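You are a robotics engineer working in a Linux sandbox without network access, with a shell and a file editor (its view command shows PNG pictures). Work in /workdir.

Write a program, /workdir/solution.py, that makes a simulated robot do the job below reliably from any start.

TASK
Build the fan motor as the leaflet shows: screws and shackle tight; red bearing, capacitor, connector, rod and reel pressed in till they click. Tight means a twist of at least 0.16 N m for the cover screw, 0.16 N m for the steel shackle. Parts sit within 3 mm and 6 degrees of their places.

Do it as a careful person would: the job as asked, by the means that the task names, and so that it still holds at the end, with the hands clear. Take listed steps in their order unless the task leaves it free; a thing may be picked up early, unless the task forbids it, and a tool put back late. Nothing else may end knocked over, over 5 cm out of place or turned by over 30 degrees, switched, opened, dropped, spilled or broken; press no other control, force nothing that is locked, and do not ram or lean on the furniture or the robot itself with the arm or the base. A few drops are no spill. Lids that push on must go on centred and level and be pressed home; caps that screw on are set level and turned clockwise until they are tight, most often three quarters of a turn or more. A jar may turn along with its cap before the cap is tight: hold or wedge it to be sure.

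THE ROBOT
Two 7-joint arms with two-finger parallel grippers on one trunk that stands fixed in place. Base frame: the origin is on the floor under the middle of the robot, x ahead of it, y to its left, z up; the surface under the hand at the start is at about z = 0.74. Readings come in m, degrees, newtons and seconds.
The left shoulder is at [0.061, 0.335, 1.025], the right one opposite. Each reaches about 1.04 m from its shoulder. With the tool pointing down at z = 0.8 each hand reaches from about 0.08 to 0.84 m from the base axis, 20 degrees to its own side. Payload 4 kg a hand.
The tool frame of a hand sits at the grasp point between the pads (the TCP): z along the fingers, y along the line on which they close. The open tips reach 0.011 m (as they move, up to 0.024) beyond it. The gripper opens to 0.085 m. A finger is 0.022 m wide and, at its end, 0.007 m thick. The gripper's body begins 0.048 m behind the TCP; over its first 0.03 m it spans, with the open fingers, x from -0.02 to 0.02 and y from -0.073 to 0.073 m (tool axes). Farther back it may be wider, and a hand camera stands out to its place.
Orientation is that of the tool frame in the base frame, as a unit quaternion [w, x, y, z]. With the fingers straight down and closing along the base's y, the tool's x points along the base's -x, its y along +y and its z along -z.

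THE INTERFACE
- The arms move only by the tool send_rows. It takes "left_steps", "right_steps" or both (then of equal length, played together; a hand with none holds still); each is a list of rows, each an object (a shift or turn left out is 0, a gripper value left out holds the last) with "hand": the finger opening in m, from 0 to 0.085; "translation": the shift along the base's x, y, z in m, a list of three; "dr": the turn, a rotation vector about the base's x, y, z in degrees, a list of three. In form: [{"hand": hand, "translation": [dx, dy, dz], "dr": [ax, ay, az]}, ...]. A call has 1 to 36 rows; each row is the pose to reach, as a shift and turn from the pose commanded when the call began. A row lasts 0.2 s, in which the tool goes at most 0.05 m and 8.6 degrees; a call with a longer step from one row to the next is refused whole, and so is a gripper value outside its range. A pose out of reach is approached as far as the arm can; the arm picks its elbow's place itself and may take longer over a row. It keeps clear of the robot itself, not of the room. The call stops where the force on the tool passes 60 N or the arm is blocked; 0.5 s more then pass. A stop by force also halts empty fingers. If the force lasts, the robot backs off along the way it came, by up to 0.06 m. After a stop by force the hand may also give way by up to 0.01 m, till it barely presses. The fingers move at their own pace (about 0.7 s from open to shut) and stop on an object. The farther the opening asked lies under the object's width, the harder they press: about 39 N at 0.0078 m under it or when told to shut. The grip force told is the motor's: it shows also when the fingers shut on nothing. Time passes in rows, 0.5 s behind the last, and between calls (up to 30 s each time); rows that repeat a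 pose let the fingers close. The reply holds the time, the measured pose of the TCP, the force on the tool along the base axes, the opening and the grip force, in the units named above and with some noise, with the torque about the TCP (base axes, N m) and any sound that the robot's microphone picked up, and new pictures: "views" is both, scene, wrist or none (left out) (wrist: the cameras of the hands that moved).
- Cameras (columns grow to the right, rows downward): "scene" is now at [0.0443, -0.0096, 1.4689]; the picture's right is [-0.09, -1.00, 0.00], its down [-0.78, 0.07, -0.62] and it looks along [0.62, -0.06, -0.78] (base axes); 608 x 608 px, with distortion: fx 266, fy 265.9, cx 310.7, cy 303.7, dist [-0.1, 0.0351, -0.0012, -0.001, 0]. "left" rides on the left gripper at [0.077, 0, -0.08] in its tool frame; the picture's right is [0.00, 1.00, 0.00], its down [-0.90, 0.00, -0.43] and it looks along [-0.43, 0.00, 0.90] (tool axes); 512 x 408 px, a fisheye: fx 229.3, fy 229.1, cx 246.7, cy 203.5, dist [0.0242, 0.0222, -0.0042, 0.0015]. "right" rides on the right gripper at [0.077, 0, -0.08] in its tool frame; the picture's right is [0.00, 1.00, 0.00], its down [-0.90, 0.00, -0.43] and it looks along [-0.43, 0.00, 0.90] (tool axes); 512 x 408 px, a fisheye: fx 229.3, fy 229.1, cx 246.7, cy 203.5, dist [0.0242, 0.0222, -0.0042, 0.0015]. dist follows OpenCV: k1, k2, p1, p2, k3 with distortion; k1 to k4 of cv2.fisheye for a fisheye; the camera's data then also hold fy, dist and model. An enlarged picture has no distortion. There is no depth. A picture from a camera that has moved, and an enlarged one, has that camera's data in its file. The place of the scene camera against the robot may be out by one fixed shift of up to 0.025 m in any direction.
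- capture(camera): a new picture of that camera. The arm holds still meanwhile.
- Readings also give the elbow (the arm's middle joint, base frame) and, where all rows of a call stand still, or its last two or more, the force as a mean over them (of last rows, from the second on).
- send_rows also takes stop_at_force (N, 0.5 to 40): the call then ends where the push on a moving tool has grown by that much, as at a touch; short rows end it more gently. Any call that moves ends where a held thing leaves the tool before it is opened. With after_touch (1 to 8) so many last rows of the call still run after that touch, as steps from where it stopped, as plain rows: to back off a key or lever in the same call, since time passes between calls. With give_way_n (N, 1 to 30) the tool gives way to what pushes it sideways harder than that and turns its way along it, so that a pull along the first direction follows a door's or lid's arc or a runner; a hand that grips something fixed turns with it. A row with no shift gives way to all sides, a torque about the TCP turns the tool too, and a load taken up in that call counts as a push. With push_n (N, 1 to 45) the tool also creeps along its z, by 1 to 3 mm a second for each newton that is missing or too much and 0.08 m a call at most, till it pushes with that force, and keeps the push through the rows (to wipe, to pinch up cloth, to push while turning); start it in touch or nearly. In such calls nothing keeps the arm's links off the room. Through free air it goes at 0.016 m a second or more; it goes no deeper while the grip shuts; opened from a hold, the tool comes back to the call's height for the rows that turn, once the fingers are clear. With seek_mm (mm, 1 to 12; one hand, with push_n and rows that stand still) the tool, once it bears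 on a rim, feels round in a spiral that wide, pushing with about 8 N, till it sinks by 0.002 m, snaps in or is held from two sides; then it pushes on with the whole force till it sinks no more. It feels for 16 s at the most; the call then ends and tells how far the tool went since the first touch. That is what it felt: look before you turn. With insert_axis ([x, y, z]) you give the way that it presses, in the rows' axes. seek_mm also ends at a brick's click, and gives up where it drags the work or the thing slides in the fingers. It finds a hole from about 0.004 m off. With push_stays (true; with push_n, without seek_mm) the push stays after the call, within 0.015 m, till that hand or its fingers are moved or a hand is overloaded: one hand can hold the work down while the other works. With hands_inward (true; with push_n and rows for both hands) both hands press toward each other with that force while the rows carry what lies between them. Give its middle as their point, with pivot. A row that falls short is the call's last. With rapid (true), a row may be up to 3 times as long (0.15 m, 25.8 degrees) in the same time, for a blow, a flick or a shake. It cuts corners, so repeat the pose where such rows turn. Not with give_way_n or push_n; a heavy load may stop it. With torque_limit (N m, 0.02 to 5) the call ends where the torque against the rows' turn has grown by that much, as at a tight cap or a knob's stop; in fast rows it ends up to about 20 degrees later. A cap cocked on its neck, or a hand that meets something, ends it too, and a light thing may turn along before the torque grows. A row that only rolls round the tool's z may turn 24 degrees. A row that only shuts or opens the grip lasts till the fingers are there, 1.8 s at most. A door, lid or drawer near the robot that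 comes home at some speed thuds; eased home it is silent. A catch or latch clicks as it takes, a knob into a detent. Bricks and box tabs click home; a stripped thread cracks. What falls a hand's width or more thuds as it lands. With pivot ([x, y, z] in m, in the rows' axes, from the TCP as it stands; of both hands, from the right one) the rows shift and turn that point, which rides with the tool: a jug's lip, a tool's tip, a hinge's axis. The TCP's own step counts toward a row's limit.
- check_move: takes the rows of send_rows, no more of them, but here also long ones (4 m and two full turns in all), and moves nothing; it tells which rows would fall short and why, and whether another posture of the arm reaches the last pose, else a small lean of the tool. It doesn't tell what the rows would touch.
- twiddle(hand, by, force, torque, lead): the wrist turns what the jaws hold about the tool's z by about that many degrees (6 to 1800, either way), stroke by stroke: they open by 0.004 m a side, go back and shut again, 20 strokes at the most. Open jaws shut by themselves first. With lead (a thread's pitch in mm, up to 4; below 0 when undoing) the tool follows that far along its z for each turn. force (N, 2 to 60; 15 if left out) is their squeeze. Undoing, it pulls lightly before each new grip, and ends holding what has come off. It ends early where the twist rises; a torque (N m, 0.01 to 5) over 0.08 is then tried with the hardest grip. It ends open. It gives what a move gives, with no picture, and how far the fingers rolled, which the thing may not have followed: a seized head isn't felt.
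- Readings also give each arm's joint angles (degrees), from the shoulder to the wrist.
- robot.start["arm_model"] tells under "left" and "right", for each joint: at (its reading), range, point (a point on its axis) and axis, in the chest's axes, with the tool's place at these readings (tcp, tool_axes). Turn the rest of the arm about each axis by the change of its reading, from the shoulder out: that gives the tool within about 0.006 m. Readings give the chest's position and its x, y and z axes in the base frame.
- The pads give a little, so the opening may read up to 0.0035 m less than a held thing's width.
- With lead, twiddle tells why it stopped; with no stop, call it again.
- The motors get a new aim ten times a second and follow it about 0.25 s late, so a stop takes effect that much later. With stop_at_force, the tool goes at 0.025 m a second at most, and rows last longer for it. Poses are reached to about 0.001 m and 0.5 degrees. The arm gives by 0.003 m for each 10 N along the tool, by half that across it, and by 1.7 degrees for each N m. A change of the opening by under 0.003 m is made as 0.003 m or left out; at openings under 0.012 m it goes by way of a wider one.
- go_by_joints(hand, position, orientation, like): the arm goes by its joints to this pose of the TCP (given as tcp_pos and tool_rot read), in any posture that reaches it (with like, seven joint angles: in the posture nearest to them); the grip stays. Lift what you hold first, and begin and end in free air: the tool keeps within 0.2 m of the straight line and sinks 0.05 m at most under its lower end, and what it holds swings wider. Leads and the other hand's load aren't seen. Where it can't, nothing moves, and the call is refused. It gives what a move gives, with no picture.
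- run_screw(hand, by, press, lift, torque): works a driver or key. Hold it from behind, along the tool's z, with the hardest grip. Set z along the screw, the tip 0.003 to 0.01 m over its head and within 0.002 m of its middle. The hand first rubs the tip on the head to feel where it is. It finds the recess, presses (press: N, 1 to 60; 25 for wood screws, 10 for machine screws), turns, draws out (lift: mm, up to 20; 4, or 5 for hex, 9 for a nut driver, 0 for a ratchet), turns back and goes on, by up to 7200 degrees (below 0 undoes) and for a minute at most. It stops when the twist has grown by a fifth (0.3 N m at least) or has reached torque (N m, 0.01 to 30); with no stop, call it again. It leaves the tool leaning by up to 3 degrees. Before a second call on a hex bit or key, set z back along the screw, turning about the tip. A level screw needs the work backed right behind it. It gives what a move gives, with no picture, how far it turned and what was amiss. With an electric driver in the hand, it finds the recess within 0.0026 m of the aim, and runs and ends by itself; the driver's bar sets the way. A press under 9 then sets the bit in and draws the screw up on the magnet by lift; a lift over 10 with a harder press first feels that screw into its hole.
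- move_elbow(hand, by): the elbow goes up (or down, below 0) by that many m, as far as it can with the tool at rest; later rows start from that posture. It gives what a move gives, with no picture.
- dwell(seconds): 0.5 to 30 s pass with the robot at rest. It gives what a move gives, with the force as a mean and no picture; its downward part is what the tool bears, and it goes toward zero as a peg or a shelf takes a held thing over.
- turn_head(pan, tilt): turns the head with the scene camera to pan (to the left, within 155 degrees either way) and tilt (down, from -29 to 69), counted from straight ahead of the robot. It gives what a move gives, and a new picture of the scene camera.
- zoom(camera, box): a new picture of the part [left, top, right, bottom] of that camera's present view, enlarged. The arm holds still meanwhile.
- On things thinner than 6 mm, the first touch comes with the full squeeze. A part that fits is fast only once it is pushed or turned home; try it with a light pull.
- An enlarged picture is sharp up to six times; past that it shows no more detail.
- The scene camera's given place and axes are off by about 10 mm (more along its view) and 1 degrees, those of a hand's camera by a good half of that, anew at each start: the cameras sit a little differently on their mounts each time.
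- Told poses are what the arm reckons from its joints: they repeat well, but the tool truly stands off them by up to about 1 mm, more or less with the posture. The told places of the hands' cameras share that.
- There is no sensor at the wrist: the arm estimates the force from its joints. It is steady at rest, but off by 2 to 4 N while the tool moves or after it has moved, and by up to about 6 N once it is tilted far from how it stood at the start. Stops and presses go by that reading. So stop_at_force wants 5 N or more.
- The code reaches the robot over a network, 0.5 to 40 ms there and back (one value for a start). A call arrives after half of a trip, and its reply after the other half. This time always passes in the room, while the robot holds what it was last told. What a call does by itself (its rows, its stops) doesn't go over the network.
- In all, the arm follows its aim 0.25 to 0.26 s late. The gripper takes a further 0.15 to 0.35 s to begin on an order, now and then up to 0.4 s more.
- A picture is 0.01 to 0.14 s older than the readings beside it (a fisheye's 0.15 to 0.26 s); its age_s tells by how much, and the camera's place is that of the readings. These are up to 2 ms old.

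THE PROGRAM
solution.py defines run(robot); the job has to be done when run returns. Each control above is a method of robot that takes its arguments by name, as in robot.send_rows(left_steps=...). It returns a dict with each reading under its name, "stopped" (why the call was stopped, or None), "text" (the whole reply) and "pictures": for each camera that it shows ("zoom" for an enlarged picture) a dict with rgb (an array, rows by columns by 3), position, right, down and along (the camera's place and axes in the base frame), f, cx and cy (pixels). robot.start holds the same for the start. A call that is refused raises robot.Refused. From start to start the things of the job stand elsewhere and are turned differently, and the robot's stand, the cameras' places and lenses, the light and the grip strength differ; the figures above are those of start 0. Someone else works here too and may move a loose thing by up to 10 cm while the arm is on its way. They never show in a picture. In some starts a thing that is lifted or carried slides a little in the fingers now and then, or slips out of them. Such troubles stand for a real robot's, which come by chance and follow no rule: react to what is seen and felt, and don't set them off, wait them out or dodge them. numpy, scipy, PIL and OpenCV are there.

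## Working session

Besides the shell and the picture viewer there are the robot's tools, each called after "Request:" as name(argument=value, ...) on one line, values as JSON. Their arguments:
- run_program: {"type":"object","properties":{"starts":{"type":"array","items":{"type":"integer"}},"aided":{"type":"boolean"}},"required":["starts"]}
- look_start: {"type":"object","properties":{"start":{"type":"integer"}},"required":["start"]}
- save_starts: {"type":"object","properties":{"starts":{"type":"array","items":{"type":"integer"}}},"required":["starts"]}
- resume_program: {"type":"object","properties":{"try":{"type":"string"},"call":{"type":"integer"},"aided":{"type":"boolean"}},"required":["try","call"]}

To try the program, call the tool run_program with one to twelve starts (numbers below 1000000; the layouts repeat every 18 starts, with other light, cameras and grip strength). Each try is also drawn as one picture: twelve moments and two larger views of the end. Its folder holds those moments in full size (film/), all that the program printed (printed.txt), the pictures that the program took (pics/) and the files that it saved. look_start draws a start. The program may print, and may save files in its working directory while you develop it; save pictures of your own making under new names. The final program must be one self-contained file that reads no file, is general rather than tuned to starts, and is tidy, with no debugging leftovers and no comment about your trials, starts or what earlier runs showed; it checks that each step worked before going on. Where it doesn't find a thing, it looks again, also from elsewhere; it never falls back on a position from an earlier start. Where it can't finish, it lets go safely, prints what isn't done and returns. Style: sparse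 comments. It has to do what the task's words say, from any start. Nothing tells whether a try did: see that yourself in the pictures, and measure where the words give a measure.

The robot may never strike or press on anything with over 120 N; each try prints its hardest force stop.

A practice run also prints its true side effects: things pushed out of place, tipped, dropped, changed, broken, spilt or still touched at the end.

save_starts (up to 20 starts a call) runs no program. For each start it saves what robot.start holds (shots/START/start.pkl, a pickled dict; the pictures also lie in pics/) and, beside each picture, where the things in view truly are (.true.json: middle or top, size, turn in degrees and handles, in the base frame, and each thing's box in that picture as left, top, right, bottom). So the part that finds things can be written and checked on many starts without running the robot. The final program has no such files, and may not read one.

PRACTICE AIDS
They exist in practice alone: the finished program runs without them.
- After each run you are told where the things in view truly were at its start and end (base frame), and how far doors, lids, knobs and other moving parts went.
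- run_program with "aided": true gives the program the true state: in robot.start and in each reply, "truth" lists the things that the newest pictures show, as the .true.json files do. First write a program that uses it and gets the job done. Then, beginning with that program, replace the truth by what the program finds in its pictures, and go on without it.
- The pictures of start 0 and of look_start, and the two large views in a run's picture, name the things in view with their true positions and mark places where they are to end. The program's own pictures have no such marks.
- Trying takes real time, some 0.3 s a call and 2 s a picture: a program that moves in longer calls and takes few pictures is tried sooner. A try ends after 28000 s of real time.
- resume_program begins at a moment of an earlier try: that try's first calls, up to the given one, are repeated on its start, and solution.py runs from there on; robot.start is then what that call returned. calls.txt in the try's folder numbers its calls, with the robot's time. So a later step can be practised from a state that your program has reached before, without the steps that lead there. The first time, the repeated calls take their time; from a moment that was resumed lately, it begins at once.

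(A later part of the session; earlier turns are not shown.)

Request:
run_program(starts=[39,48,41,44,47,37,40,49,42,45,46,51], aided=true)

```text
start 39: the program ran to its end; ended at 1087 s after 763 calls; force stops 0; side effects: none; picture: runs/033_start39/film.png
truly, at the start (base frame, m): rotor ring middle [0.404, 0.21, 0.759], turned -90.0 degrees; copper stator middle [0.554, 0.09, 0.802], turned -90.0 degrees; brass spacer middle [0.414, -0.231, 0.756], turned -7.0 degrees; blue bearing middle [0.584, -0.09, 0.757], turned -90.0 degrees; top motor cover middle [0.522, -0.365, 0.769], turned -90.0 degrees; white bracket middle [0.384, 0.06, 0.763], turned -90.0 degrees; brown canopy middle [0.567, 0.315, 0.789], turned 169.0 degrees; red bearing middle [0.584, -0.025, 0.757], turned -90.0 degrees; cover screw middle [0.394, -0.3, 0.76], turned -90.0 degrees; yellow capacitor middle [0.487, -0.233, 0.76], turned 24.0 degrees; green connector middle [0.299, -0.178, 0.754], turned -180.0 degrees; short down rod middle [0.584, -0.215, 0.821], turned -90.0 degrees; steel shackle middle [0.394, -0.445, 0.777], turned -90.0 degrees; rubber reel middle [0.394, -0.39, 0.769], turned -90.0 degrees; cross screwdriver middle [0.337, -0.365, 0.767], turned -90.0 degrees; lower motor cover middle [0.427, -0.09, 0.766], turned -90.0 degrees
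truly, at the end (base frame, m): rotor ring middle [0.435, -0.09, 0.781], turned -108.0 degrees; copper stator middle [0.435, -0.09, 0.804], turned -96.0 degrees; brass spacer middle [0.435, -0.091, 0.796], turned -20.0 degrees; blue bearing middle [0.435, -0.091, 0.805], turned -98.0 degrees; top motor cover middle [0.428, -0.091, 0.798], turned -90.0 degrees; white bracket middle [0.435, -0.09, 0.82], turned -99.0 degrees; brown canopy middle [0.435, -0.09, 0.855], turned 160.0 degrees; red bearing middle [0.435, -0.09, 0.761], turned -84.0 degrees; cover screw middle [0.614, -0.13, 0.755], turned 41.0 degrees; cover screw middle [0.394, -0.3, 0.76], turned -90.0 degrees; cover screw middle [0.519, -0.491, 0.743], turned -170.0 degrees; yellow capacitor middle [0.43, -0.116, 0.834], turned 81.0 degrees; green connector middle [0.439, -0.066, 0.83], turned -99.0 degrees; short down rod middle [0.435, -0.09, 0.9], turned -100.0 degrees; steel shackle middle [0.435, -0.09, 0.981], turned -94.0 degrees; rubber reel middle [0.435, -0.09, 0.996], turned -95.0 degrees
fitting the blue bearing: the blue bearing is no longer where it was
The fan motor is built.
END sim 1087.4 real 2063

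start 48: the program ran to its end; ended at 1329 s after 948 calls; force stops 0; side effects: none; picture: runs/033_start48/film.png
truly, at the start (base frame, m): rotor ring middle [0.354, 0.31, 0.759], turned -90.0 degrees; copper stator middle [0.504, 0.19, 0.802], turned -90.0 degrees; brass spacer middle [0.516, -0.066, 0.756], turned -119.0 degrees; blue bearing middle [0.534, 0.01, 0.757], turned -90.0 degrees; top motor cover middle [0.472, -0.265, 0.769], turned -90.0 degrees; white bracket middle [0.334, 0.16, 0.763], turned -90.0 degrees; brown canopy middle [0.531, 0.366, 0.791], turned -173.0 degrees; red bearing middle [0.531, 0.09, 0.757], turned 72.0 degrees; cover screw middle [0.272, 0.053, 0.755], turned 62.0 degrees; cover screw middle [0.475, -0.371, 0.755], turned -82.0 degrees; cover screw middle [0.383, -0.389, 0.748], turned -121.0 degrees; yellow capacitor middle [0.454, -0.14, 0.76], turned 23.0 degrees; green connector middle [0.244, -0.016, 0.749], turned -176.0 degrees; short down rod middle [0.534, -0.115, 0.821], turned -90.0 degrees; steel shackle middle [0.344, -0.345, 0.777], turned -90.0 degrees; rubber reel middle [0.344, -0.29, 0.769], turned -90.0 degrees
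truly, at the end (base frame, m): rotor ring middle [0.385, 0.012, 0.781], turned -123.0 degrees; copper stator middle [0.385, 0.012, 0.804], turned -98.0 degrees; brass spacer middle [0.385, 0.012, 0.796], turned -72.0 degrees; blue bearing middle [0.385, 0.012, 0.805], turned -98.0 degrees; top motor cover middle [0.378, 0.012, 0.798], turned -90.0 degrees; white bracket middle [0.385, 0.012, 0.82], turned -102.0 degrees; brown canopy middle [0.385, 0.012, 0.855], turned -180.0 degrees; red bearing middle [0.385, 0.011, 0.761], turned 69.0 degrees; cover screw middle [0.272, 0.054, 0.755], turned 62.0 degrees; cover screw middle [0.475, -0.371, 0.755], turned -82.0 degrees; yellow capacitor middle [0.38, -0.013, 0.834], turned -102.0 degrees; green connector middle [0.39, 0.036, 0.83], turned -102.0 degrees; short down rod middle [0.385, 0.012, 0.9], turned -95.0 degrees; steel shackle middle [0.385, 0.012, 0.981], turned -96.0 degrees; rubber reel middle [0.385, 0.012, 0.996], turned -98.0 degrees; cross screwdriver middle [0.287, -0.265, 0.767], turned -90.0 degrees
fitting the blue bearing: the left arm stopped: stopped in row 4 (left hand): the held thing left the tool; the commanded pose is now the measured one
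The fan motor is built.
END sim 1329.4 real 2347

start 41: the program ran to its end; ended at 2075 s after 1745 calls; force stops 0; side effects: none; picture: runs/033_start41/film.png
truly, at the start (base frame, m): rotor ring middle [0.452, 0.385, 0.759], turned 18.0 degrees; copper stator middle [0.604, 0.19, 0.802], turned -90.0 degrees; brass spacer middle [0.705, -0.123, 0.744], turned -83.0 degrees; blue bearing middle [0.446, -0.109, 0.757], turned -82.0 degrees; top motor cover middle [0.571, -0.265, 0.769], turned -90.0 degrees; white bracket middle [0.439, 0.167, 0.763], turned 92.0 degrees; brown canopy middle [0.674, 0.408, 0.786], turned 76.0 degrees; red bearing middle [0.476, 0.249, 0.757], turned 101.0 degrees; cover screw middle [0.444, -0.2, 0.76], turned -90.0 degrees; yellow capacitor middle [0.627, 0.005, 0.76], turned 32.0 degrees; green connector middle [0.341, 0.033, 0.749], turned -169.0 degrees; short down rod middle [0.634, -0.115, 0.821], turned -90.0 degrees; steel shackle middle [0.528, -0.413, 0.755], turned 173.0 degrees; rubber reel middle [0.444, -0.29, 0.769], turned -90.0 degrees; cross screwdriver middle [0.387, -0.265, 0.767], turned -90.0 degrees; lower motor cover middle [0.477, 0.01, 0.766], turned -90.0 degrees
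truly, at the end (base frame, m): rotor ring middle [0.484, 0.011, 0.781], turned 0.0 degrees; copper stator middle [0.485, 0.01, 0.804], turned -100.0 degrees; brass spacer middle [0.705, -0.123, 0.744], turned -83.0 degrees; blue bearing middle [0.485, 0.01, 0.797], turned -81.0 degrees; top motor cover middle [0.572, -0.265, 0.769], turned -90.0 degrees; white bracket middle [0.484, 0.01, 0.812], turned -100.0 degrees; brown canopy middle [0.484, 0.011, 0.855], turned 28.0 degrees; red bearing middle [0.484, 0.01, 0.761], turned 97.0 degrees; cover screw middle [0.588, 0.011, 0.755], turned 8.0 degrees; cover screw middle [0.444, -0.2, 0.76], turned -90.0 degrees; cover screw middle [0.443, -0.335, 0.755], turned 104.0 degrees; yellow capacitor middle [0.627, 0.005, 0.76], turned -167.0 degrees; green connector middle [0.488, 0.034, 0.823], turned -100.0 degrees; short down rod middle [0.485, 0.01, 0.9], turned -102.0 degrees; steel shackle middle [0.485, 0.01, 0.981], turned 92.0 degrees; rubber reel middle [0.485, 0.01, 0.996], turned -87.0 degrees
e spacer: send_rows was refused: row 1 steps farther than a row can; nothing moved
fitting the spacer: send_rows was refused: row 1 steps farther than a row can; nothing moved
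fitting the spacer: send_rows was refused: row 1 steps farther than a row can; nothing moved
GAVE UP fitting the spacer did not succeed
fitting the blue bearing: the blue bearing is nowhere to be seen
fitting the blue bearing: the blue bearing is nowhere to be seen
fitting the blue bearing: the blue bearing is nowhere to be seen
fitting the blue bearing: the blue bearing is nowhere to be seen
fitting the blue bearing: the blue bearing is nowhere to be seen
fitting the blue bearing: the blue bearing is nowhere to be seen
fitting the blue bearing: the blue bearing is nowhere to be seen
GAVE UP fitting the blue bearing did not succeed
fitting the cover: the fingers met something on the way to the cover
fitting the cover: the fingers met something on the way to the cover
fitting the cover: the fingers met something on the way to the cover
fitting the cover: the fingers met something on the way to the cover
fitting the cover: the fingers met something on the way to the cover
fitting the cover: the fingers met something on the way to the cover
fitting the cover: the fingers met something on the way to the cover
fitting the cover: the fingers met something on the way to the cover
fitting the cover: the fingers met something on the way to the cover
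GAVE UP fitting the cover did not succeed
fitting the bracket: the fingers did not close on the bracket
fitting the capacitor: send_rows was refused: row 1 steps farther than a row can; nothing moved
fitting the capacitor: send_rows was refused: row 1 steps farther than a row can; nothing moved
fitting the capacitor: send_rows was refused: row 1 steps farther than a row can; nothing moved
fitting the capacitor: send_rows was refused: row 1 steps farther than a row can; nothing moved
fitting the capacitor: send_rows was refused: row 1 steps farther than a row can; nothing moved
fitting the capacitor: send_rows was refused: row 1 steps farther than a row can; nothing moved
fitting the capacitor: send_rows was refused: row 1 steps farther than a row can; nothing moved
fitting the capacitor: send_rows was refused: row 1 steps farther than a row can; nothing moved
fitting the capacitor: send_rows was refused: row 1 steps farther than a row can; nothing moved
GAVE UP fitting the capacitor did not succeed
The fan motor is built.
END sim 2074.6 real 3368

start 44: the program ran to its end; ended at 1211 s after 911 calls; force stops 0; side effects: none; picture: runs/033_start44/film.png
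truly, at the start (base frame, m): rotor ring middle [0.527, 0.268, 0.759], turned 1.0 degrees; copper stator middle [0.704, 0.14, 0.802], turned -90.0 degrees; brass spacer middle [0.451, -0.085, 0.75], turned -119.0 degrees; blue bearing middle [0.705, -0.099, 0.757], turned 87.0 degrees; top motor cover middle [0.672, -0.315, 0.769], turned -90.0 degrees; white bracket middle [0.534, 0.11, 0.763], turned -90.0 degrees; brown canopy middle [0.714, 0.285, 0.791], turned -90.0 degrees; red bearing middle [0.609, 0.15, 0.757], turned -24.0 degrees; yellow capacitor middle [0.778, -0.111, 0.76], turned 11.0 degrees; green connector middle [0.463, -0.178, 0.758], turned 114.0 degrees; short down rod middle [0.734, -0.165, 0.821], turned -90.0 degrees; steel shackle middle [0.54, -0.427, 0.766], turned -103.0 degrees; rubber reel middle [0.544, -0.34, 0.769], turned -90.0 degrees; cross screwdriver middle [0.487, -0.315, 0.767], turned -90.0 degrees; lower motor cover middle [0.577, -0.04, 0.766], turned -90.0 degrees; fan job board middle [0.619, -0.04, 0.754], turned -90.0 degrees
truly, at the end (base frame, m): rotor ring middle [0.585, -0.04, 0.781], turned -1.0 degrees; copper stator middle [0.585, -0.04, 0.804], turned -96.0 degrees; brass spacer middle [0.585, -0.04, 0.796], turned -86.0 degrees; top motor cover middle [0.578, -0.04, 0.798], turned -90.0 degrees; white bracket middle [0.585, -0.041, 0.82], turned -96.0 degrees; brown canopy middle [0.714, 0.285, 0.791], turned -90.0 degrees; red bearing middle [0.585, -0.04, 0.761], turned -28.0 degrees; cover screw middle [0.544, -0.25, 0.76], turned -90.0 degrees; cover screw middle [0.544, -0.285, 0.76], turned -90.0 degrees; yellow capacitor middle [0.778, -0.111, 0.76], turned 11.0 degrees; green connector middle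 [0.588, -0.017, 0.831], turned -94.0 degrees; short down rod middle [0.734, -0.165, 0.821], turned -90.0 degrees; steel shackle middle [0.54, -0.427, 0.766], turned -103.0 degrees; rubber reel middle [0.544, -0.34, 0.769], turned -90.0 degrees
truly, parts that move: brown spares box right side turns from 90 (shut) to 0 (open) degrees: 0 at the start, 0 to 0 on the way, 0 at the end
fitting the connector: the right arm stopped: stopped in row 8 (right hand): the held thing left the tool; the commanded pose is now the measured one
fitting the capacitor: there is no standpoint for the camera
fitting the capacitor: the capacitor is nowhere to be seen
fitting the capacitor: the capacitor is nowhere to be seen
fitting the capacitor: the capacitor is nowhere to be seen
fitting the capacitor: the capacitor is nowhere to be seen
fitting the capacitor: the capacitor is nowhere to be seen
fitting the capacitor: the capacitor is nowhere to be seen
fitting the capacitor: the capacitor is nowhere to be seen
fitting the capacitor: the capacitor is nowhere to be seen
GAVE UP fitting the capacitor did not succeed
fitting the rod: there is no clear way
fitting the rod: the rod is nowhere to be seen
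fitting the rod: the rod is nowhere to be seen
fitting the rod: the rod is nowhere to be seen
fitting the rod: the rod is nowhere to be seen
fitting the rod: the rod is nowhere to be seen
fitting the rod: the rod is nowhere to be seen
fitting the rod: the rod is nowhere to be seen
fitting the rod: the rod is nowhere to be seen
GAVE UP fitting the rod did not succeed
The fan motor is built.
END sim 1211.1 real 2027

start 47: the program ran to its end; ended at 1405 s after 971 calls; force stops 0; side effects: none; picture: runs/033_start47/film.png
truly, at the start (base frame, m): rotor ring middle [0.382, 0.33, 0.759], turned -11.0 degrees; copper stator middle [0.554, 0.14, 0.802], turned -90.0 degrees; brass spacer middle [0.296, -0.028, 0.744], turned -119.0 degrees; blue bearing middle [0.608, -0.111, 0.757], turned 76.0 degrees; top motor cover middle [0.522, -0.315, 0.769], turned -90.0 degrees; white bracket middle [0.421, 0.137, 0.762], turned 120.0 degrees; brown canopy middle [0.617, 0.349, 0.786], turned 31.0 degrees; red bearing middle [0.584, 0.025, 0.757], turned -90.0 degrees; cover screw middle [0.538, -0.074, 0.755], turned -70.0 degrees; cover screw middle [0.394, -0.25, 0.76], turned -90.0 degrees; cover screw middle [0.394, -0.285, 0.76], turned -90.0 degrees; yellow capacitor middle [0.315, -0.171, 0.76], turned -177.0 degrees; green connector middle [0.289, -0.096, 0.746], turned 170.0 degrees; short down rod middle [0.584, -0.165, 0.821], turned -90.0 degrees; steel shackle middle [0.394, -0.395, 0.777], turned -90.0 degrees; rubber reel middle [0.394, -0.34, 0.769], turned -90.0 degrees
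truly, at the end (base frame, m): rotor ring middle [0.435, -0.04, 0.781], turned -40.0 degrees; copper stator middle [0.435, -0.04, 0.804], turned -95.0 degrees; brass spacer middle [0.435, -0.04, 0.796], turned -104.0 degrees; blue bearing middle [0.435, -0.04, 0.805], turned 118.0 degrees; top motor cover middle [0.428, -0.04, 0.798], turned -90.0 degrees; white bracket middle [0.435, -0.04, 0.82], turned -92.0 degrees; brown canopy middle [0.434, -0.04, 0.855], turned -6.0 degrees; red bearing middle [0.435, -0.039, 0.761], turned -91.0 degrees; cover screw middle [0.538, -0.074, 0.755], turned -70.0 degrees; cover screw middle [0.394, -0.25, 0.76], turned -90.0 degrees; cover screw middle [0.394, -0.285, 0.76], turned -90.0 degrees; yellow capacitor middle [0.434, -0.065, 0.834], turned 88.0 degrees; green connector middle [0.436, -0.015, 0.83], turned -91.0 degrees; short down rod middle [0.435, -0.04, 0.9], turned -97.0 degrees; steel shackle middle [0.435, -0.04, 0.981], turned -89.0 degrees; rubber reel middle [0.435, -0.04, 0.996], turned -90.0 degrees
fitting the ring: the fingers cannot get at the ring
fitting the ring: the fingers cannot get at the ring
fitting the bracket: the bracket is no longer where it was
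The fan motor is built.
END sim 1405.0 real 2528

start 37: the program ran to its end; ended at 971 s after 901 calls; force stops 0; side effects: none; picture: runs/033_start37/film.png
truly, at the start (base frame, m): rotor ring middle [0.317, 0.451, 0.759], turned 123.0 degrees; copper stator middle [0.504, 0.29, 0.802], turned -90.0 degrees; brass spacer middle [0.251, 0.086, 0.75], turned 5.0 degrees; blue bearing middle [0.498, 0.121, 0.757], turned 4.0 degrees; top motor cover middle [0.472, -0.165, 0.769], turned -90.0 degrees; white bracket middle [0.334, 0.26, 0.763], turned -90.0 degrees; brown canopy middle [0.514, 0.435, 0.791], turned -90.0 degrees; red bearing middle [0.412, 0.292, 0.757], turned 178.0 degrees; cover screw middle [0.272, 0.128, 0.755], turned -105.0 degrees; cover screw middle [0.344, -0.1, 0.76], turned -90.0 degrees; cover screw middle [0.479, -0.274, 0.755], turned -88.0 degrees; yellow capacitor middle [0.319, -0.298, 0.748], turned 91.0 degrees; green connector middle [0.441, -0.016, 0.758], turned -179.0 degrees; short down rod middle [0.534, -0.015, 0.821], turned -90.0 degrees; steel shackle middle [0.344, -0.245, 0.777], turned -90.0 degrees; rubber reel middle [0.386, -0.338, 0.757], turned -2.0 degrees
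truly, at the end (base frame, m): rotor ring middle [0.317, 0.451, 0.759], turned 123.0 degrees; copper stator middle [0.384, 0.11, 0.804], turned -91.0 degrees; brass spacer middle [0.384, 0.11, 0.796], turned -5.0 degrees; blue bearing middle [0.384, 0.11, 0.805], turned -1.0 degrees; top motor cover middle [0.377, 0.11, 0.798], turned -90.0 degrees; white bracket middle [0.33, 0.268, 0.763], turned -88.0 degrees; brown canopy middle [0.384, 0.11, 0.855], turned -94.0 degrees; red bearing middle [0.384, 0.11, 0.761], turned 176.0 degrees; cover screw middle [0.272, 0.128, 0.755], turned -105.0 degrees; cover screw middle [0.344, -0.1, 0.76], turned -90.0 degrees; cover screw middle [0.479, -0.274, 0.755], turned -88.0 degrees; yellow capacitor middle [0.319, -0.298, 0.748], turned 91.0 degrees; green connector middle [0.441, -0.016, 0.758], turned -178.0 degrees; short down rod middle [0.384, 0.11, 0.9], turned -91.0 degrees; steel shackle middle [0.384, 0.11, 0.981], turned -91.0 degrees; rubber reel middle [0.384, 0.11, 0.996], turned -91.0 degrees
fitting the ring: the fingers cannot get at the ring
fitting the ring: the fingers cannot get at the ring
fitting the ring: the fingers cannot get at the ring
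fitting the ring: the fingers cannot get at the ring
fitting the ring: the fingers cannot get at the ring
fitting the ring: the fingers cannot get at the ring
fitting the ring: the fingers cannot get at the ring
fitting the ring: the fingers cannot get at the ring
fitting the ring: the fingers cannot get at the ring
GAVE UP fitting the ring did not succeed
fitting the bracket: the fingers cannot get at the bracket
fitting the bracket: the fingers cannot get at the bracket
fitting the bracket: the fingers cannot get at the bracket
fitting the bracket: the fingers cannot get at the bracket
fitting the bracket: the fingers cannot get at the bracket
fitting the bracket: the fingers cannot get at the bracket
fitting the bracket: the fingers cannot get at the bracket
fitting the bracket: the fingers cannot get at the bracket
fitting the bracket: the left arm stopped: stopped in row 3 (left hand): the held thing left the tool; the commanded pose is now the measured one
GAVE UP fitting the bracket did not succeed
fitting the reel: the fingers are in the way of the reel
The fan motor is built.
END sim 971.1 real 1936

start 40: the program ran to its end; ended at 1457 s after 978 calls; force stops 1, the hardest at 62 N; side effects: cf driver is still touched; picture: runs/033_start40/film.png
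truly, at the start (base frame, m): rotor ring middle [0.313, 0.253, 0.759], turned 78.0 degrees; copper stator middle [0.504, 0.09, 0.802], turned -90.0 degrees; brass spacer middle [0.602, -0.19, 0.744], turned -54.0 degrees; blue bearing middle [0.496, -0.168, 0.757], turned 15.0 degrees; top motor cover middle [0.472, -0.365, 0.769], turned -90.0 degrees; white bracket middle [0.334, 0.06, 0.763], turned -90.0 degrees; brown canopy middle [0.532, 0.228, 0.791], turned -177.0 degrees; red bearing middle [0.534, -0.025, 0.757], turned -90.0 degrees; cover screw middle [0.252, -0.234, 0.748], turned -175.0 degrees; cover screw middle [0.352, -0.367, 0.755], turned -156.0 degrees; cover screw middle [0.313, -0.499, 0.743], turned -33.0 degrees; yellow capacitor middle [0.491, -0.102, 0.76], turned 32.0 degrees; green connector middle [0.261, -0.155, 0.758], turned 180.0 degrees; short down rod middle [0.534, -0.215, 0.821], turned -90.0 degrees; steel shackle middle [0.344, -0.445, 0.777], turned -90.0 degrees; rubber reel middle [0.418, -0.539, 0.757], turned -178.0 degrees
truly, at the end (base frame, m): rotor ring middle [0.384, -0.09, 0.781], turned 64.0 degrees; copper stator middle [0.384, -0.09, 0.805], turned -91.0 degrees; blue bearing middle [0.384, -0.09, 0.805], turned 15.0 degrees; top motor cover middle [0.377, -0.09, 0.798], turned -91.0 degrees; white bracket middle [0.334, 0.06, 0.763], turned -90.0 degrees; brown canopy middle [0.532, 0.228, 0.791], turned -177.0 degrees; red bearing middle [0.384, -0.09, 0.761], turned -90.0 degrees; cover screw middle [0.426, -0.164, 0.781], turned 23.0 degrees; cover screw middle [0.428, -0.017, 0.781], turned -132.0 degrees; cover screw middle [0.313, -0.499, 0.743], turned -33.0 degrees; yellow capacitor middle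 [0.491, -0.102, 0.76], turned -178.0 degrees; green connector middle [0.261, -0.155, 0.758], turned 180.0 degrees; short down rod middle [0.534, -0.215, 0.821], turned -90.0 degrees; steel shackle middle [0.344, -0.445, 0.777], turned -90.0 degrees; rubber reel middle [0.418, -0.539, 0.757], turned -178.0 degrees; cross screwdriver middle [0.426, -0.167, 0.919], turned -72.0 degrees
fitting the ring: the right arm stopped: stopped in row 4 (right hand): the held thing left the tool; the commanded pose is now the measured one
fitting the screw 1: the left arm stopped: stopped in row 11 (left hand): the force on the tool passed its limit at 62 N (the readings are from after the stop) (hand on the other arm); the commanded pose is now the measured one
fitting the screw 1: send_rows was refused: row 1 steps farther than a row can; nothing moved
fitting the screw 2: the screw 2 is no longer where it was
fitting the screw 3: the screw 3 is no longer where it was
fitting the screw 3: the screw 3 is no longer where it was
fitting the screw 3: the screw 3 is no longer where it was
fitting the screw 3: the screw 3 is no longer where it was
fitting the screw 3: the screw 3 is no longer where it was
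fitting the screw 3: the screw 3 is no longer where it was
fitting the screw 3: the screw 3 is no longer where it was
fitting the screw 3: the screw 3 is no longer where it was
fitting the screw 3: the screw 3 is no longer where it was
GAVE UP fitting the screw 3 did not succeed
Traceback (most recent call last):
  File "solution.py", line 2351, in run
    try: _run(robot)
         ~~~~^^^^^^^
  File "solution.py", line 2284, in run
    job.build()
    ~~~~~~~~~^^
  File "solution.py", line 2374, in _build
    try: self.attempt("laying the screwdriver back", self.stow_driver, 5)
         ~~~~~~~~~~~~^^^^^^^^^^^^^^^^^^^^^^^^^^^^^^^^^^^^^^^^^^^^^^^^^^^^
  File "solution.py", line 1896, in attempt
    checkpoint(self, what)  #dev
    ~~~~~~~~~~^^^^^^^^^^^^
  File "solution.py", line 2335, in checkpoint
    pickle.dump(_plain(d),open(f"s{_STATE['calls']:04d}.pkl",'wb')); log('==',what)
    ~~~~~~~~~~~^^^^^^^^^^^^^^^^^^^^^^^^^^^^^^^^^^^^^^^^^^^^^^^^^^^^
_pickle.PicklingError: Can't pickle <class '<run_path>.Arm'>: import of module '<run_path>' failed

END sim 1456.9 real 2509

start 49: the program ran to its end; ended at 1421 s after 805 calls; force stops 0; side effects: cf driver is still touched; picture: runs/033_start49/film.png
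truly, at the start (base frame, m): rotor ring middle [0.365, 0.433, 0.759], turned 130.0 degrees; copper stator middle [0.554, 0.24, 0.802], turned -90.0 degrees; brass spacer middle [0.574, -0.021, 0.756], turned -2.0 degrees; blue bearing middle [0.584, 0.06, 0.757], turned -90.0 degrees; top motor cover middle [0.522, -0.215, 0.769], turned -90.0 degrees; white bracket middle [0.428, 0.22, 0.762], turned -5.0 degrees; brown canopy middle [0.596, 0.394, 0.791], turned -168.0 degrees; red bearing middle [0.584, 0.125, 0.757], turned -90.0 degrees; cover screw middle [0.502, -0.087, 0.755], turned 72.0 degrees; cover screw middle [0.394, -0.15, 0.76], turned -90.0 degrees; cover screw middle [0.394, -0.185, 0.76], turned -90.0 degrees; yellow capacitor middle [0.3, -0.024, 0.756], turned -180.0 degrees; green connector middle [0.364, -0.065, 0.761], turned -90.0 degrees; short down rod middle [0.584, -0.065, 0.821], turned -90.0 degrees; steel shackle middle [0.503, -0.337, 0.764], turned -179.0 degrees; rubber reel middle [0.394, -0.24, 0.769], turned -90.0 degrees
truly, at the end (base frame, m): rotor ring middle [0.435, 0.062, 0.781], turned 82.0 degrees; copper stator middle [0.435, 0.062, 0.805], turned -88.0 degrees; brass spacer middle [0.434, 0.062, 0.796], turned 10.0 degrees; blue bearing middle [0.435, 0.062, 0.805], turned -90.0 degrees; top motor cover middle [0.428, 0.063, 0.798], turned -91.0 degrees; white bracket middle [0.429, 0.221, 0.762], turned -5.0 degrees; brown canopy middle [0.596, 0.395, 0.791], turned -168.0 degrees; red bearing middle [0.435, 0.062, 0.761], turned -92.0 degrees; cover screw middle [0.476, -0.012, 0.781], turned 94.0 degrees; cover screw middle [0.479, 0.135, 0.781], turned 97.0 degrees; cover screw middle [0.35, 0.064, 0.781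], turned 49.0 degrees; yellow capacitor middle [0.298, -0.023, 0.756], turned -180.0 degrees; green connector middle [0.364, -0.064, 0.761], turned -90.0 degrees; short down rod middle [0.584, -0.064, 0.821], turned -90.0 degrees; steel shackle middle [0.504, -0.338, 0.764], turned -180.0 degrees; rubber reel middle [0.394, -0.239, 0.769], turned -90.0 degrees
Traceback (most recent call last):
  File "solution.py", line 2351, in run
    try: _run(robot)
         ~~~~^^^^^^^
  File "solution.py", line 2284, in run
    job.build()
    ~~~~~~~~~^^
  File "solution.py", line 2374, in _build
    try: self.attempt("laying the screwdriver back", self.stow_driver, 5)
         ~~~~~~~~~~~~^^^^^^^^^^^^^^^^^^^^^^^^^^^^^^^^^^^^^^^^^^^^^^^^^^^^
  File "solution.py", line 1896, in attempt
    checkpoint(self, what)  #dev
    ~~~~~~~~~~^^^^^^^^^^^^
  File "solution.py", line 2335, in checkpoint
    pickle.dump(_plain(d),open(f"s{_STATE['calls']:04d}.pkl",'wb')); log('==',what)
    ~~~~~~~~~~~^^^^^^^^^^^^^^^^^^^^^^^^^^^^^^^^^^^^^^^^^^^^^^^^^^^^
_pickle.PicklingError: Can't pickle <class '<run_path>.Arm'>: import of module '<run_path>' failed

END sim 1421.3 real 2642

start 42: the program ran to its end; ended at 1500 s after 887 calls; force stops 0; side effects: cf driver is still touched; picture: runs/033_start42/film.png
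truly, at the start (base frame, m): rotor ring middle [0.423, 0.22, 0.759], turned 17.0 degrees; copper stator middle [0.604, 0.09, 0.802], turned -90.0 degrees; brass spacer middle [0.591, -0.186, 0.756], turned -87.0 degrees; blue bearing middle [0.67, -0.142, 0.757], turned -67.0 degrees; top motor cover middle [0.572, -0.365, 0.769], turned -90.0 degrees; white bracket middle [0.434, 0.06, 0.763], turned -90.0 degrees; brown canopy middle [0.66, 0.315, 0.786], turned -11.0 degrees; red bearing middle [0.634, -0.025, 0.757], turned -90.0 degrees; cover screw middle [0.351, -0.145, 0.743], turned -78.0 degrees; yellow capacitor middle [0.345, -0.075, 0.748], turned 107.0 degrees; green connector middle [0.337, 0.006, 0.749], turned -167.0 degrees; short down rod middle [0.634, -0.215, 0.821], turned -90.0 degrees; steel shackle middle [0.449, -0.463, 0.766], turned -40.0 degrees; rubber reel middle [0.444, -0.39, 0.769], turned -90.0 degrees; lower motor cover middle [0.477, -0.09, 0.766], turned -90.0 degrees; cross screwdriver middle [0.387, -0.365, 0.767], turned -90.0 degrees
truly, at the end (base frame, m): rotor ring middle [0.485, -0.091, 0.781], turned 15.0 degrees; copper stator middle [0.485, -0.091, 0.805], turned -89.0 degrees; brass spacer middle [0.485, -0.091, 0.796], turned -75.0 degrees; blue bearing middle [0.485, -0.091, 0.805], turned 17.0 degrees; top motor cover middle [0.477, -0.091, 0.798], turned -91.0 degrees; white bracket middle [0.434, 0.06, 0.763], turned -90.0 degrees; brown canopy middle [0.66, 0.315, 0.786], turned -11.0 degrees; red bearing middle [0.485, -0.091, 0.761], turned -85.0 degrees; cover screw middle [0.526, -0.165, 0.781], turned 81.0 degrees; yellow capacitor middle [0.345, -0.075, 0.748], turned 107.0 degrees; green connector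 middle [0.337, 0.006, 0.749], turned -167.0 degrees; short down rod middle [0.634, -0.215, 0.821], turned -90.0 degrees; steel shackle middle [0.45, -0.464, 0.766], turned -40.0 degrees; rubber reel middle [0.444, -0.39, 0.769], turned -90.0 degrees; cross screwdriver middle [0.53, -0.167, 0.919], turned -10.0 degrees; lower motor cover middle [0.477, -0.091, 0.766], turned -91.0 degrees
fitting the ring: the fingers did not close on the ring
fitting the ring: the fingers did not close on the ring
Traceback (most recent call last):
  File "solution.py", line 2351, in run
    try: _run(robot)
         ~~~~^^^^^^^
  File "solution.py", line 2284, in run
    job.build()
    ~~~~~~~~~^^
  File "solution.py", line 2374, in _build
    try: self.attempt("laying the screwdriver back", self.stow_driver, 5)
         ~~~~~~~~~~~~^^^^^^^^^^^^^^^^^^^^^^^^^^^^^^^^^^^^^^^^^^^^^^^^^^^^
  File "solution.py", line 1896, in attempt
    checkpoint(self, what)  #dev
    ~~~~~~~~~~^^^^^^^^^^^^
  File "solution.py", line 2335, in checkpoint
    pickle.dump(_plain(d),open(f"s{_STATE['calls']:04d}.pkl",'wb')); log('==',what)
    ~~~~~~~~~~~^^^^^^^^^^^^^^^^^^^^^^^^^^^^^^^^^^^^^^^^^^^^^^^^^^^^
_pickle.PicklingError: Can't pickle <class '<run_path>.Arm'>: import of module '<run_path>' failed

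END sim 1500.0 real 2719

start 45: the program ran to its end; ended at 1603 s after 884 calls; force stops 0; side effects: cf driver is still touched; picture: runs/033_start45/film.png
truly, at the start (base frame, m): rotor ring middle [0.461, 0.392, 0.757], turned 69.0 degrees; copper stator middle [0.654, 0.19, 0.802], turned -90.0 degrees; brass spacer middle [0.599, -0.132, 0.756], turned 110.0 degrees; blue bearing middle [0.646, -0.061, 0.757], turned 10.0 degrees; top motor cover middle [0.622, -0.265, 0.769], turned -90.0 degrees; white bracket middle [0.484, 0.16, 0.763], turned -90.0 degrees; brown canopy middle [0.722, 0.392, 0.786], turned 162.0 degrees; red bearing middle [0.504, 0.239, 0.757], turned 20.0 degrees; cover screw middle [0.4, -0.064, 0.743], turned 56.0 degrees; yellow capacitor middle [0.695, -0.068, 0.76], turned 29.0 degrees; green connector middle [0.496, -0.118, 0.758], turned 5.0 degrees; short down rod middle [0.684, -0.115, 0.821], turned -90.0 degrees; steel shackle middle [0.579, -0.39, 0.763], turned -175.0 degrees; rubber reel middle [0.494, -0.29, 0.769], turned -90.0 degrees; cross screwdriver middle [0.437, -0.265, 0.767], turned -90.0 degrees; lower motor cover middle [0.526, 0.01, 0.766], turned -90.0 degrees
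truly, at the end (base frame, m): rotor ring middle [0.533, 0.011, 0.781], turned 77.0 degrees; copper stator middle [0.533, 0.011, 0.805], turned -86.0 degrees; brass spacer middle [0.534, 0.011, 0.796], turned 124.0 degrees; blue bearing middle [0.533, 0.011, 0.805], turned 33.0 degrees; top motor cover middle [0.525, 0.01, 0.798], turned -86.0 degrees; white bracket middle [0.484, 0.16, 0.763], turned -90.0 degrees; brown canopy middle [0.723, 0.392, 0.786], turned 162.0 degrees; red bearing middle [0.533, 0.011, 0.761], turned 24.0 degrees; cover screw middle [0.571, 0.087, 0.781], turned -130.0 degrees; yellow capacitor middle [0.695, -0.068, 0.76], turned -178.0 degrees; green connector middle [0.496, -0.118, 0.758], turned 0.0 degrees; short down rod middle [0.684, -0.115, 0.821], turned -90.0 degrees; steel shackle middle [0.58, -0.392, 0.763], turned -178.0 degrees; rubber reel middle [0.494, -0.29, 0.769], turned -90.0 degrees; cross screwdriver middle [0.574, 0.085, 0.919], turned -38.0 degrees; lower motor cover middle [0.526, 0.011, 0.766], turned -87.0 degrees
Traceback (most recent call last):
  File "solution.py", line 2351, in run
    try: _run(robot)
         ~~~~^^^^^^^
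  File "solution.py", line 2284, in run
    job.build()
    ~~~~~~~~~^^
  File "solution.py", line 2374, in _build
    try: self.attempt("laying the screwdriver back", self.stow_driver, 5)
         ~~~~~~~~~~~~^^^^^^^^^^^^^^^^^^^^^^^^^^^^^^^^^^^^^^^^^^^^^^^^^^^^
  File "solution.py", line 1896, in attempt
    checkpoint(self, what)  #dev
    ~~~~~~~~~~^^^^^^^^^^^^
  File "solution.py", line 2335, in checkpoint
    pickle.dump(_plain(d),open(f"s{_STATE['calls']:04d}.pkl",'wb')); log('==',what)
    ~~~~~~~~~~~^^^^^^^^^^^^^^^^^^^^^^^^^^^^^^^^^^^^^^^^^^^^^^^^^^^^
_pickle.PicklingError: Can't pickle <class '<run_path>.Arm'>: import of module '<run_path>' failed

END sim 1603.4 real 2993

start 46: the program ran to its end; ended at 1432 s after 819 calls; force stops 0; side effects: cf driver is still touched; picture: runs/033_start46/film.png
truly, at the start (base frame, m): rotor ring middle [0.47, 0.417, 0.759], turned -179.0 degrees; copper stator middle [0.604, 0.24, 0.802], turned -90.0 degrees; brass spacer middle [0.634, 0.005, 0.756], turned -90.0 degrees; blue bearing middle [0.634, 0.083, 0.757], turned -27.0 degrees; top motor cover middle [0.572, -0.215, 0.769], turned -90.0 degrees; white bracket middle [0.477, 0.265, 0.762], turned -7.0 degrees; brown canopy middle [0.613, 0.429, 0.791], turned 178.0 degrees; red bearing middle [0.634, 0.142, 0.757], turned -44.0 degrees; cover screw middle [0.388, -0.064, 0.756], turned 127.0 degrees; cover screw middle [0.444, -0.15, 0.76], turned -90.0 degrees; cover screw middle [0.444, -0.185, 0.76], turned -90.0 degrees; yellow capacitor middle [0.552, -0.098, 0.76], turned 24.0 degrees; green connector middle [0.456, -0.072, 0.758], turned -38.0 degrees; short down rod middle [0.634, -0.065, 0.821], turned -90.0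 degrees; steel shackle middle [0.444, -0.295, 0.777], turned -90.0 degrees; rubber reel middle [0.444, -0.24, 0.769], turned -90.0 degrees
truly, at the end (base frame, m): rotor ring middle [0.485, 0.062, 0.781], turned -177.0 degrees; copper stator middle [0.485, 0.062, 0.805], turned -87.0 degrees; brass spacer middle [0.485, 0.062, 0.796], turned -85.0 degrees; blue bearing middle [0.485, 0.062, 0.805], turned -30.0 degrees; top motor cover middle [0.478, 0.063, 0.798], turned -91.0 degrees; white bracket middle [0.478, 0.266, 0.762], turned -7.0 degrees; brown canopy middle [0.613, 0.429, 0.791], turned 178.0 degrees; red bearing middle [0.485, 0.062, 0.761], turned -47.0 degrees; cover screw middle [0.527, -0.012, 0.781], turned 120.0 degrees; cover screw middle [0.4, 0.063, 0.781], turned 47.0 degrees; cover screw middle [0.528, 0.135, 0.781], turned 77.0 degrees; yellow capacitor middle [0.552, -0.098, 0.76], turned -178.0 degrees; green connector middle [0.457, -0.072, 0.758], turned -61.0 degrees; short down rod middle [0.634, -0.064, 0.821], turned -90.0 degrees; steel shackle middle [0.444, -0.295, 0.777], turned -90.0 degrees; rubber reel middle [0.444, -0.24, 0.769], turned -90.0 degrees
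fitting the spacer: the spacer is no longer where it was
Traceback (most recent call last):
  File "solution.py", line 2351, in run
    try: _run(robot)
         ~~~~^^^^^^^
  File "solution.py", line 2284, in run
    job.build()
    ~~~~~~~~~^^
  File "solution.py", line 2374, in _build
    try: self.attempt("laying the screwdriver back", self.stow_driver, 5)
         ~~~~~~~~~~~~^^^^^^^^^^^^^^^^^^^^^^^^^^^^^^^^^^^^^^^^^^^^^^^^^^^^
  File "solution.py", line 1896, in attempt
    checkpoint(self, what)  #dev
    ~~~~~~~~~~^^^^^^^^^^^^
  File "solution.py", line 2335, in checkpoint
    pickle.dump(_plain(d),open(f"s{_STATE['calls']:04d}.pkl",'wb')); log('==',what)
    ~~~~~~~~~~~^^^^^^^^^^^^^^^^^^^^^^^^^^^^^^^^^^^^^^^^^^^^^^^^^^^^
_pickle.PicklingError: Can't pickle <class '<run_path>.Arm'>: import of module '<run_path>' failed

END sim 1432.0 real 2610

start 51: the program ran to its end; ended at 84 s after 57 calls; force stops 0; side effects: none; picture: runs/033_start51/film.png
truly, at the start (base frame, m): rotor ring middle [0.504, 0.41, 0.759], turned -90.0 degrees; copper stator middle [0.654, 0.29, 0.802], turned -90.0 degrees; brass spacer middle [0.716, -0.055, 0.756], turned -3.0 degrees; blue bearing middle [0.721, 0.154, 0.757], turned -147.0 degrees; top motor cover middle [0.622, -0.165, 0.769], turned -90.0 degrees; white bracket middle [0.484, 0.26, 0.763], turned -90.0 degrees; brown canopy middle [0.663, 0.484, 0.791], turned -176.0 degrees; red bearing middle [0.653, 0.192, 0.757], turned 115.0 degrees; cover screw middle [0.494, -0.1, 0.76], turned -90.0 degrees; cover screw middle [0.494, -0.135, 0.76], turned -90.0 degrees; yellow capacitor middle [0.721, 0.041, 0.76], turned 1.0 degrees; green connector middle [0.594, -0.011, 0.758],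 turned -160.0 degrees; short down rod middle [0.684, -0.015, 0.821], turned -90.0 degrees; steel shackle middle [0.494, -0.245, 0.777], turned -90.0 degrees; rubber reel middle [0.494, -0.19, 0.769], turned -90.0 degrees; cross screwdriver middle [0.437, -0.165, 0.767], turned -90.0 degrees
truly, at the end (base frame, m): rotor ring middle [0.504, 0.41, 0.759], turned -90.0 degrees; copper stator middle [0.654, 0.29, 0.802], turned -90.0 degrees; brass spacer middle [0.716, -0.055, 0.756], turned -3.0 degrees; blue bearing middle [0.721, 0.154, 0.757], turned -147.0 degrees; top motor cover middle [0.622, -0.165, 0.769], turned -90.0 degrees; white bracket middle [0.484, 0.26, 0.763], turned -90.0 degrees; brown canopy middle [0.663, 0.484, 0.791], turned -176.0 degrees; red bearing middle [0.653, 0.192, 0.757], turned 115.0 degrees; cover screw middle [0.494, -0.1, 0.76], turned -90.0 degrees; cover screw middle [0.494, -0.135, 0.76], turned -90.0 degrees; yellow capacitor middle [0.721, 0.041, 0.76], turned 1.0 degrees; green connector middle [0.594, -0.011, 0.758], turned -160.0 degrees; short down rod middle [0.684, -0.015, 0.821], turned -90.0 degrees; steel shackle middle [0.494, -0.245, 0.777], turned -90.0 degrees; rubber reel middle [0.494, -0.19, 0.769], turned -90.0 degrees; lower motor cover middle [0.526, 0.11, 0.766], turned -90.0 degrees
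Giving up: send_rows was refused: row 1 steps farther than a row can; nothing moved. Not fitted: red bearing, ring, stator, spacer, blue bearing, cover, screw 1, screw 2, screw 3, bracket, connector, capacitor, rod, canopy, shackle, reel. Not tight: screw 1, screw 2, screw 3.
END sim 83.7 real 95
```

```bash
cd /workdir; head -1 runs/033_start39/log.txt; tail -12 runs/033_start51/trace.txt; tail -5 runs/033_start51/log.txt; tail -3 runs/033_start51/calls.txt | cut -c1-300
```

```text
0s c0 k0 cwd /workdir/runs/033_start39 ['arm_model', 'chest axes', 'chest position']
41 send_ r [528.9 130.9 867.1] [  0.  -1. -10.] [ 318.  -71. 1234.] [  46.   60.   -5.   41.   11.   82. -117.] [ 0.5 -1.1  1.2] 85.1
42 send_ r [532.8 122.2 860.2] [ -0.  -0. -10.] [ 331. -103. 1253.] [  41.   57.   -8.   49.    7.   75. -114.] [-0.5 -0.4  0.2] 85.1
44 send_ r [532.7 121.9 859.8] [  0.  -0. -10.] [ 360. -130. 1242.] [ 35.  59. -26.  48.  23.  76. -33.] [-1.6 -1.7  1.8] 85.1
45 move_ r [532.8 122.2 860. ] [  0.  -0. -10.] [ 348. -120. 1248.] [ 37.  58. -19.  49.  17.  75. -30.] [-0.6 -1.5  0.1] 85.1
46 send_ r [532.4 122.3 859.5] [ -0.  -0. -10.] [ 355. -125. 1244.] [ 36.  59. -23.  48.  20.  76. -10.] [-0.8 -0.3  0.9] 85.1
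48 send_ r [532.5 121.6 860. ] [  0.  -0. -10.] [ 378. -146. 1230.] [ 31.  61. -38.  48.  33.  78.  72.] [ 0.4 -1.4  1.4] 85.1
49 move_ r [532.5 122.1 860. ] [  0.  -0. -10.] [ 337. -111. 1253.] [ 39.  57. -12.  49.  11.  74.  82.] [-1.5 -1.3  1.5] 85.1
50 send_ r [532.3 122.1 859.5] [  0.   0. -10.] [ 345. -118. 1250.] [ 38.  58. -17.  49.  15.  75. 102.] [ 0.3 -1.8  0.3] 85.1
52 send_ r [548.7 113.7 873.6] [ -2.   1. -10.] [ 392. -138. 1199.] [ 31.  66. -23.  31.   7.  90. 111.] [-0.9 -0.7  0.6] 85.1
53 send_ r [557.6 109.7 880.9] [-3.  2. -9.] [ 411. -131. 1143.] [ 30.  74. -25.  13.   4. 104. 114.] [-1.1  0.2  0.3] 85.1
55 send_ r [557.4 108.5 961.4] [ -1.   1. -10.] [ 365. -123. 1227.] [ 35.  62. -20.  22.  10. 100. 110.] [ 0.4 -0.9  0.5] 85.1
56 send_ r [ 556.9  109.1 1033.7] [  0.   0. -10.] [ 347.  -87. 1213.] [ 41.  64. -15.   2.  14. 114. 111.] [ 0.1 -1.4  0.7] 85.1
0s c0 k0 cwd /workdir/runs/033_start51 ['arm_model', 'chest axes', 'chest position']
48s c32 k0 calibrated left [533.7 109.3 751.9] 0.03 1.29
80s c54 k0 calibrated right [533.6 111.  752.3] -0.13 1.22
84s c56 k0 END real 94.70 cpu 4.49
54 79.7 s zoom
55 82.2 s send_rows
56 83.7 s send_rows
```

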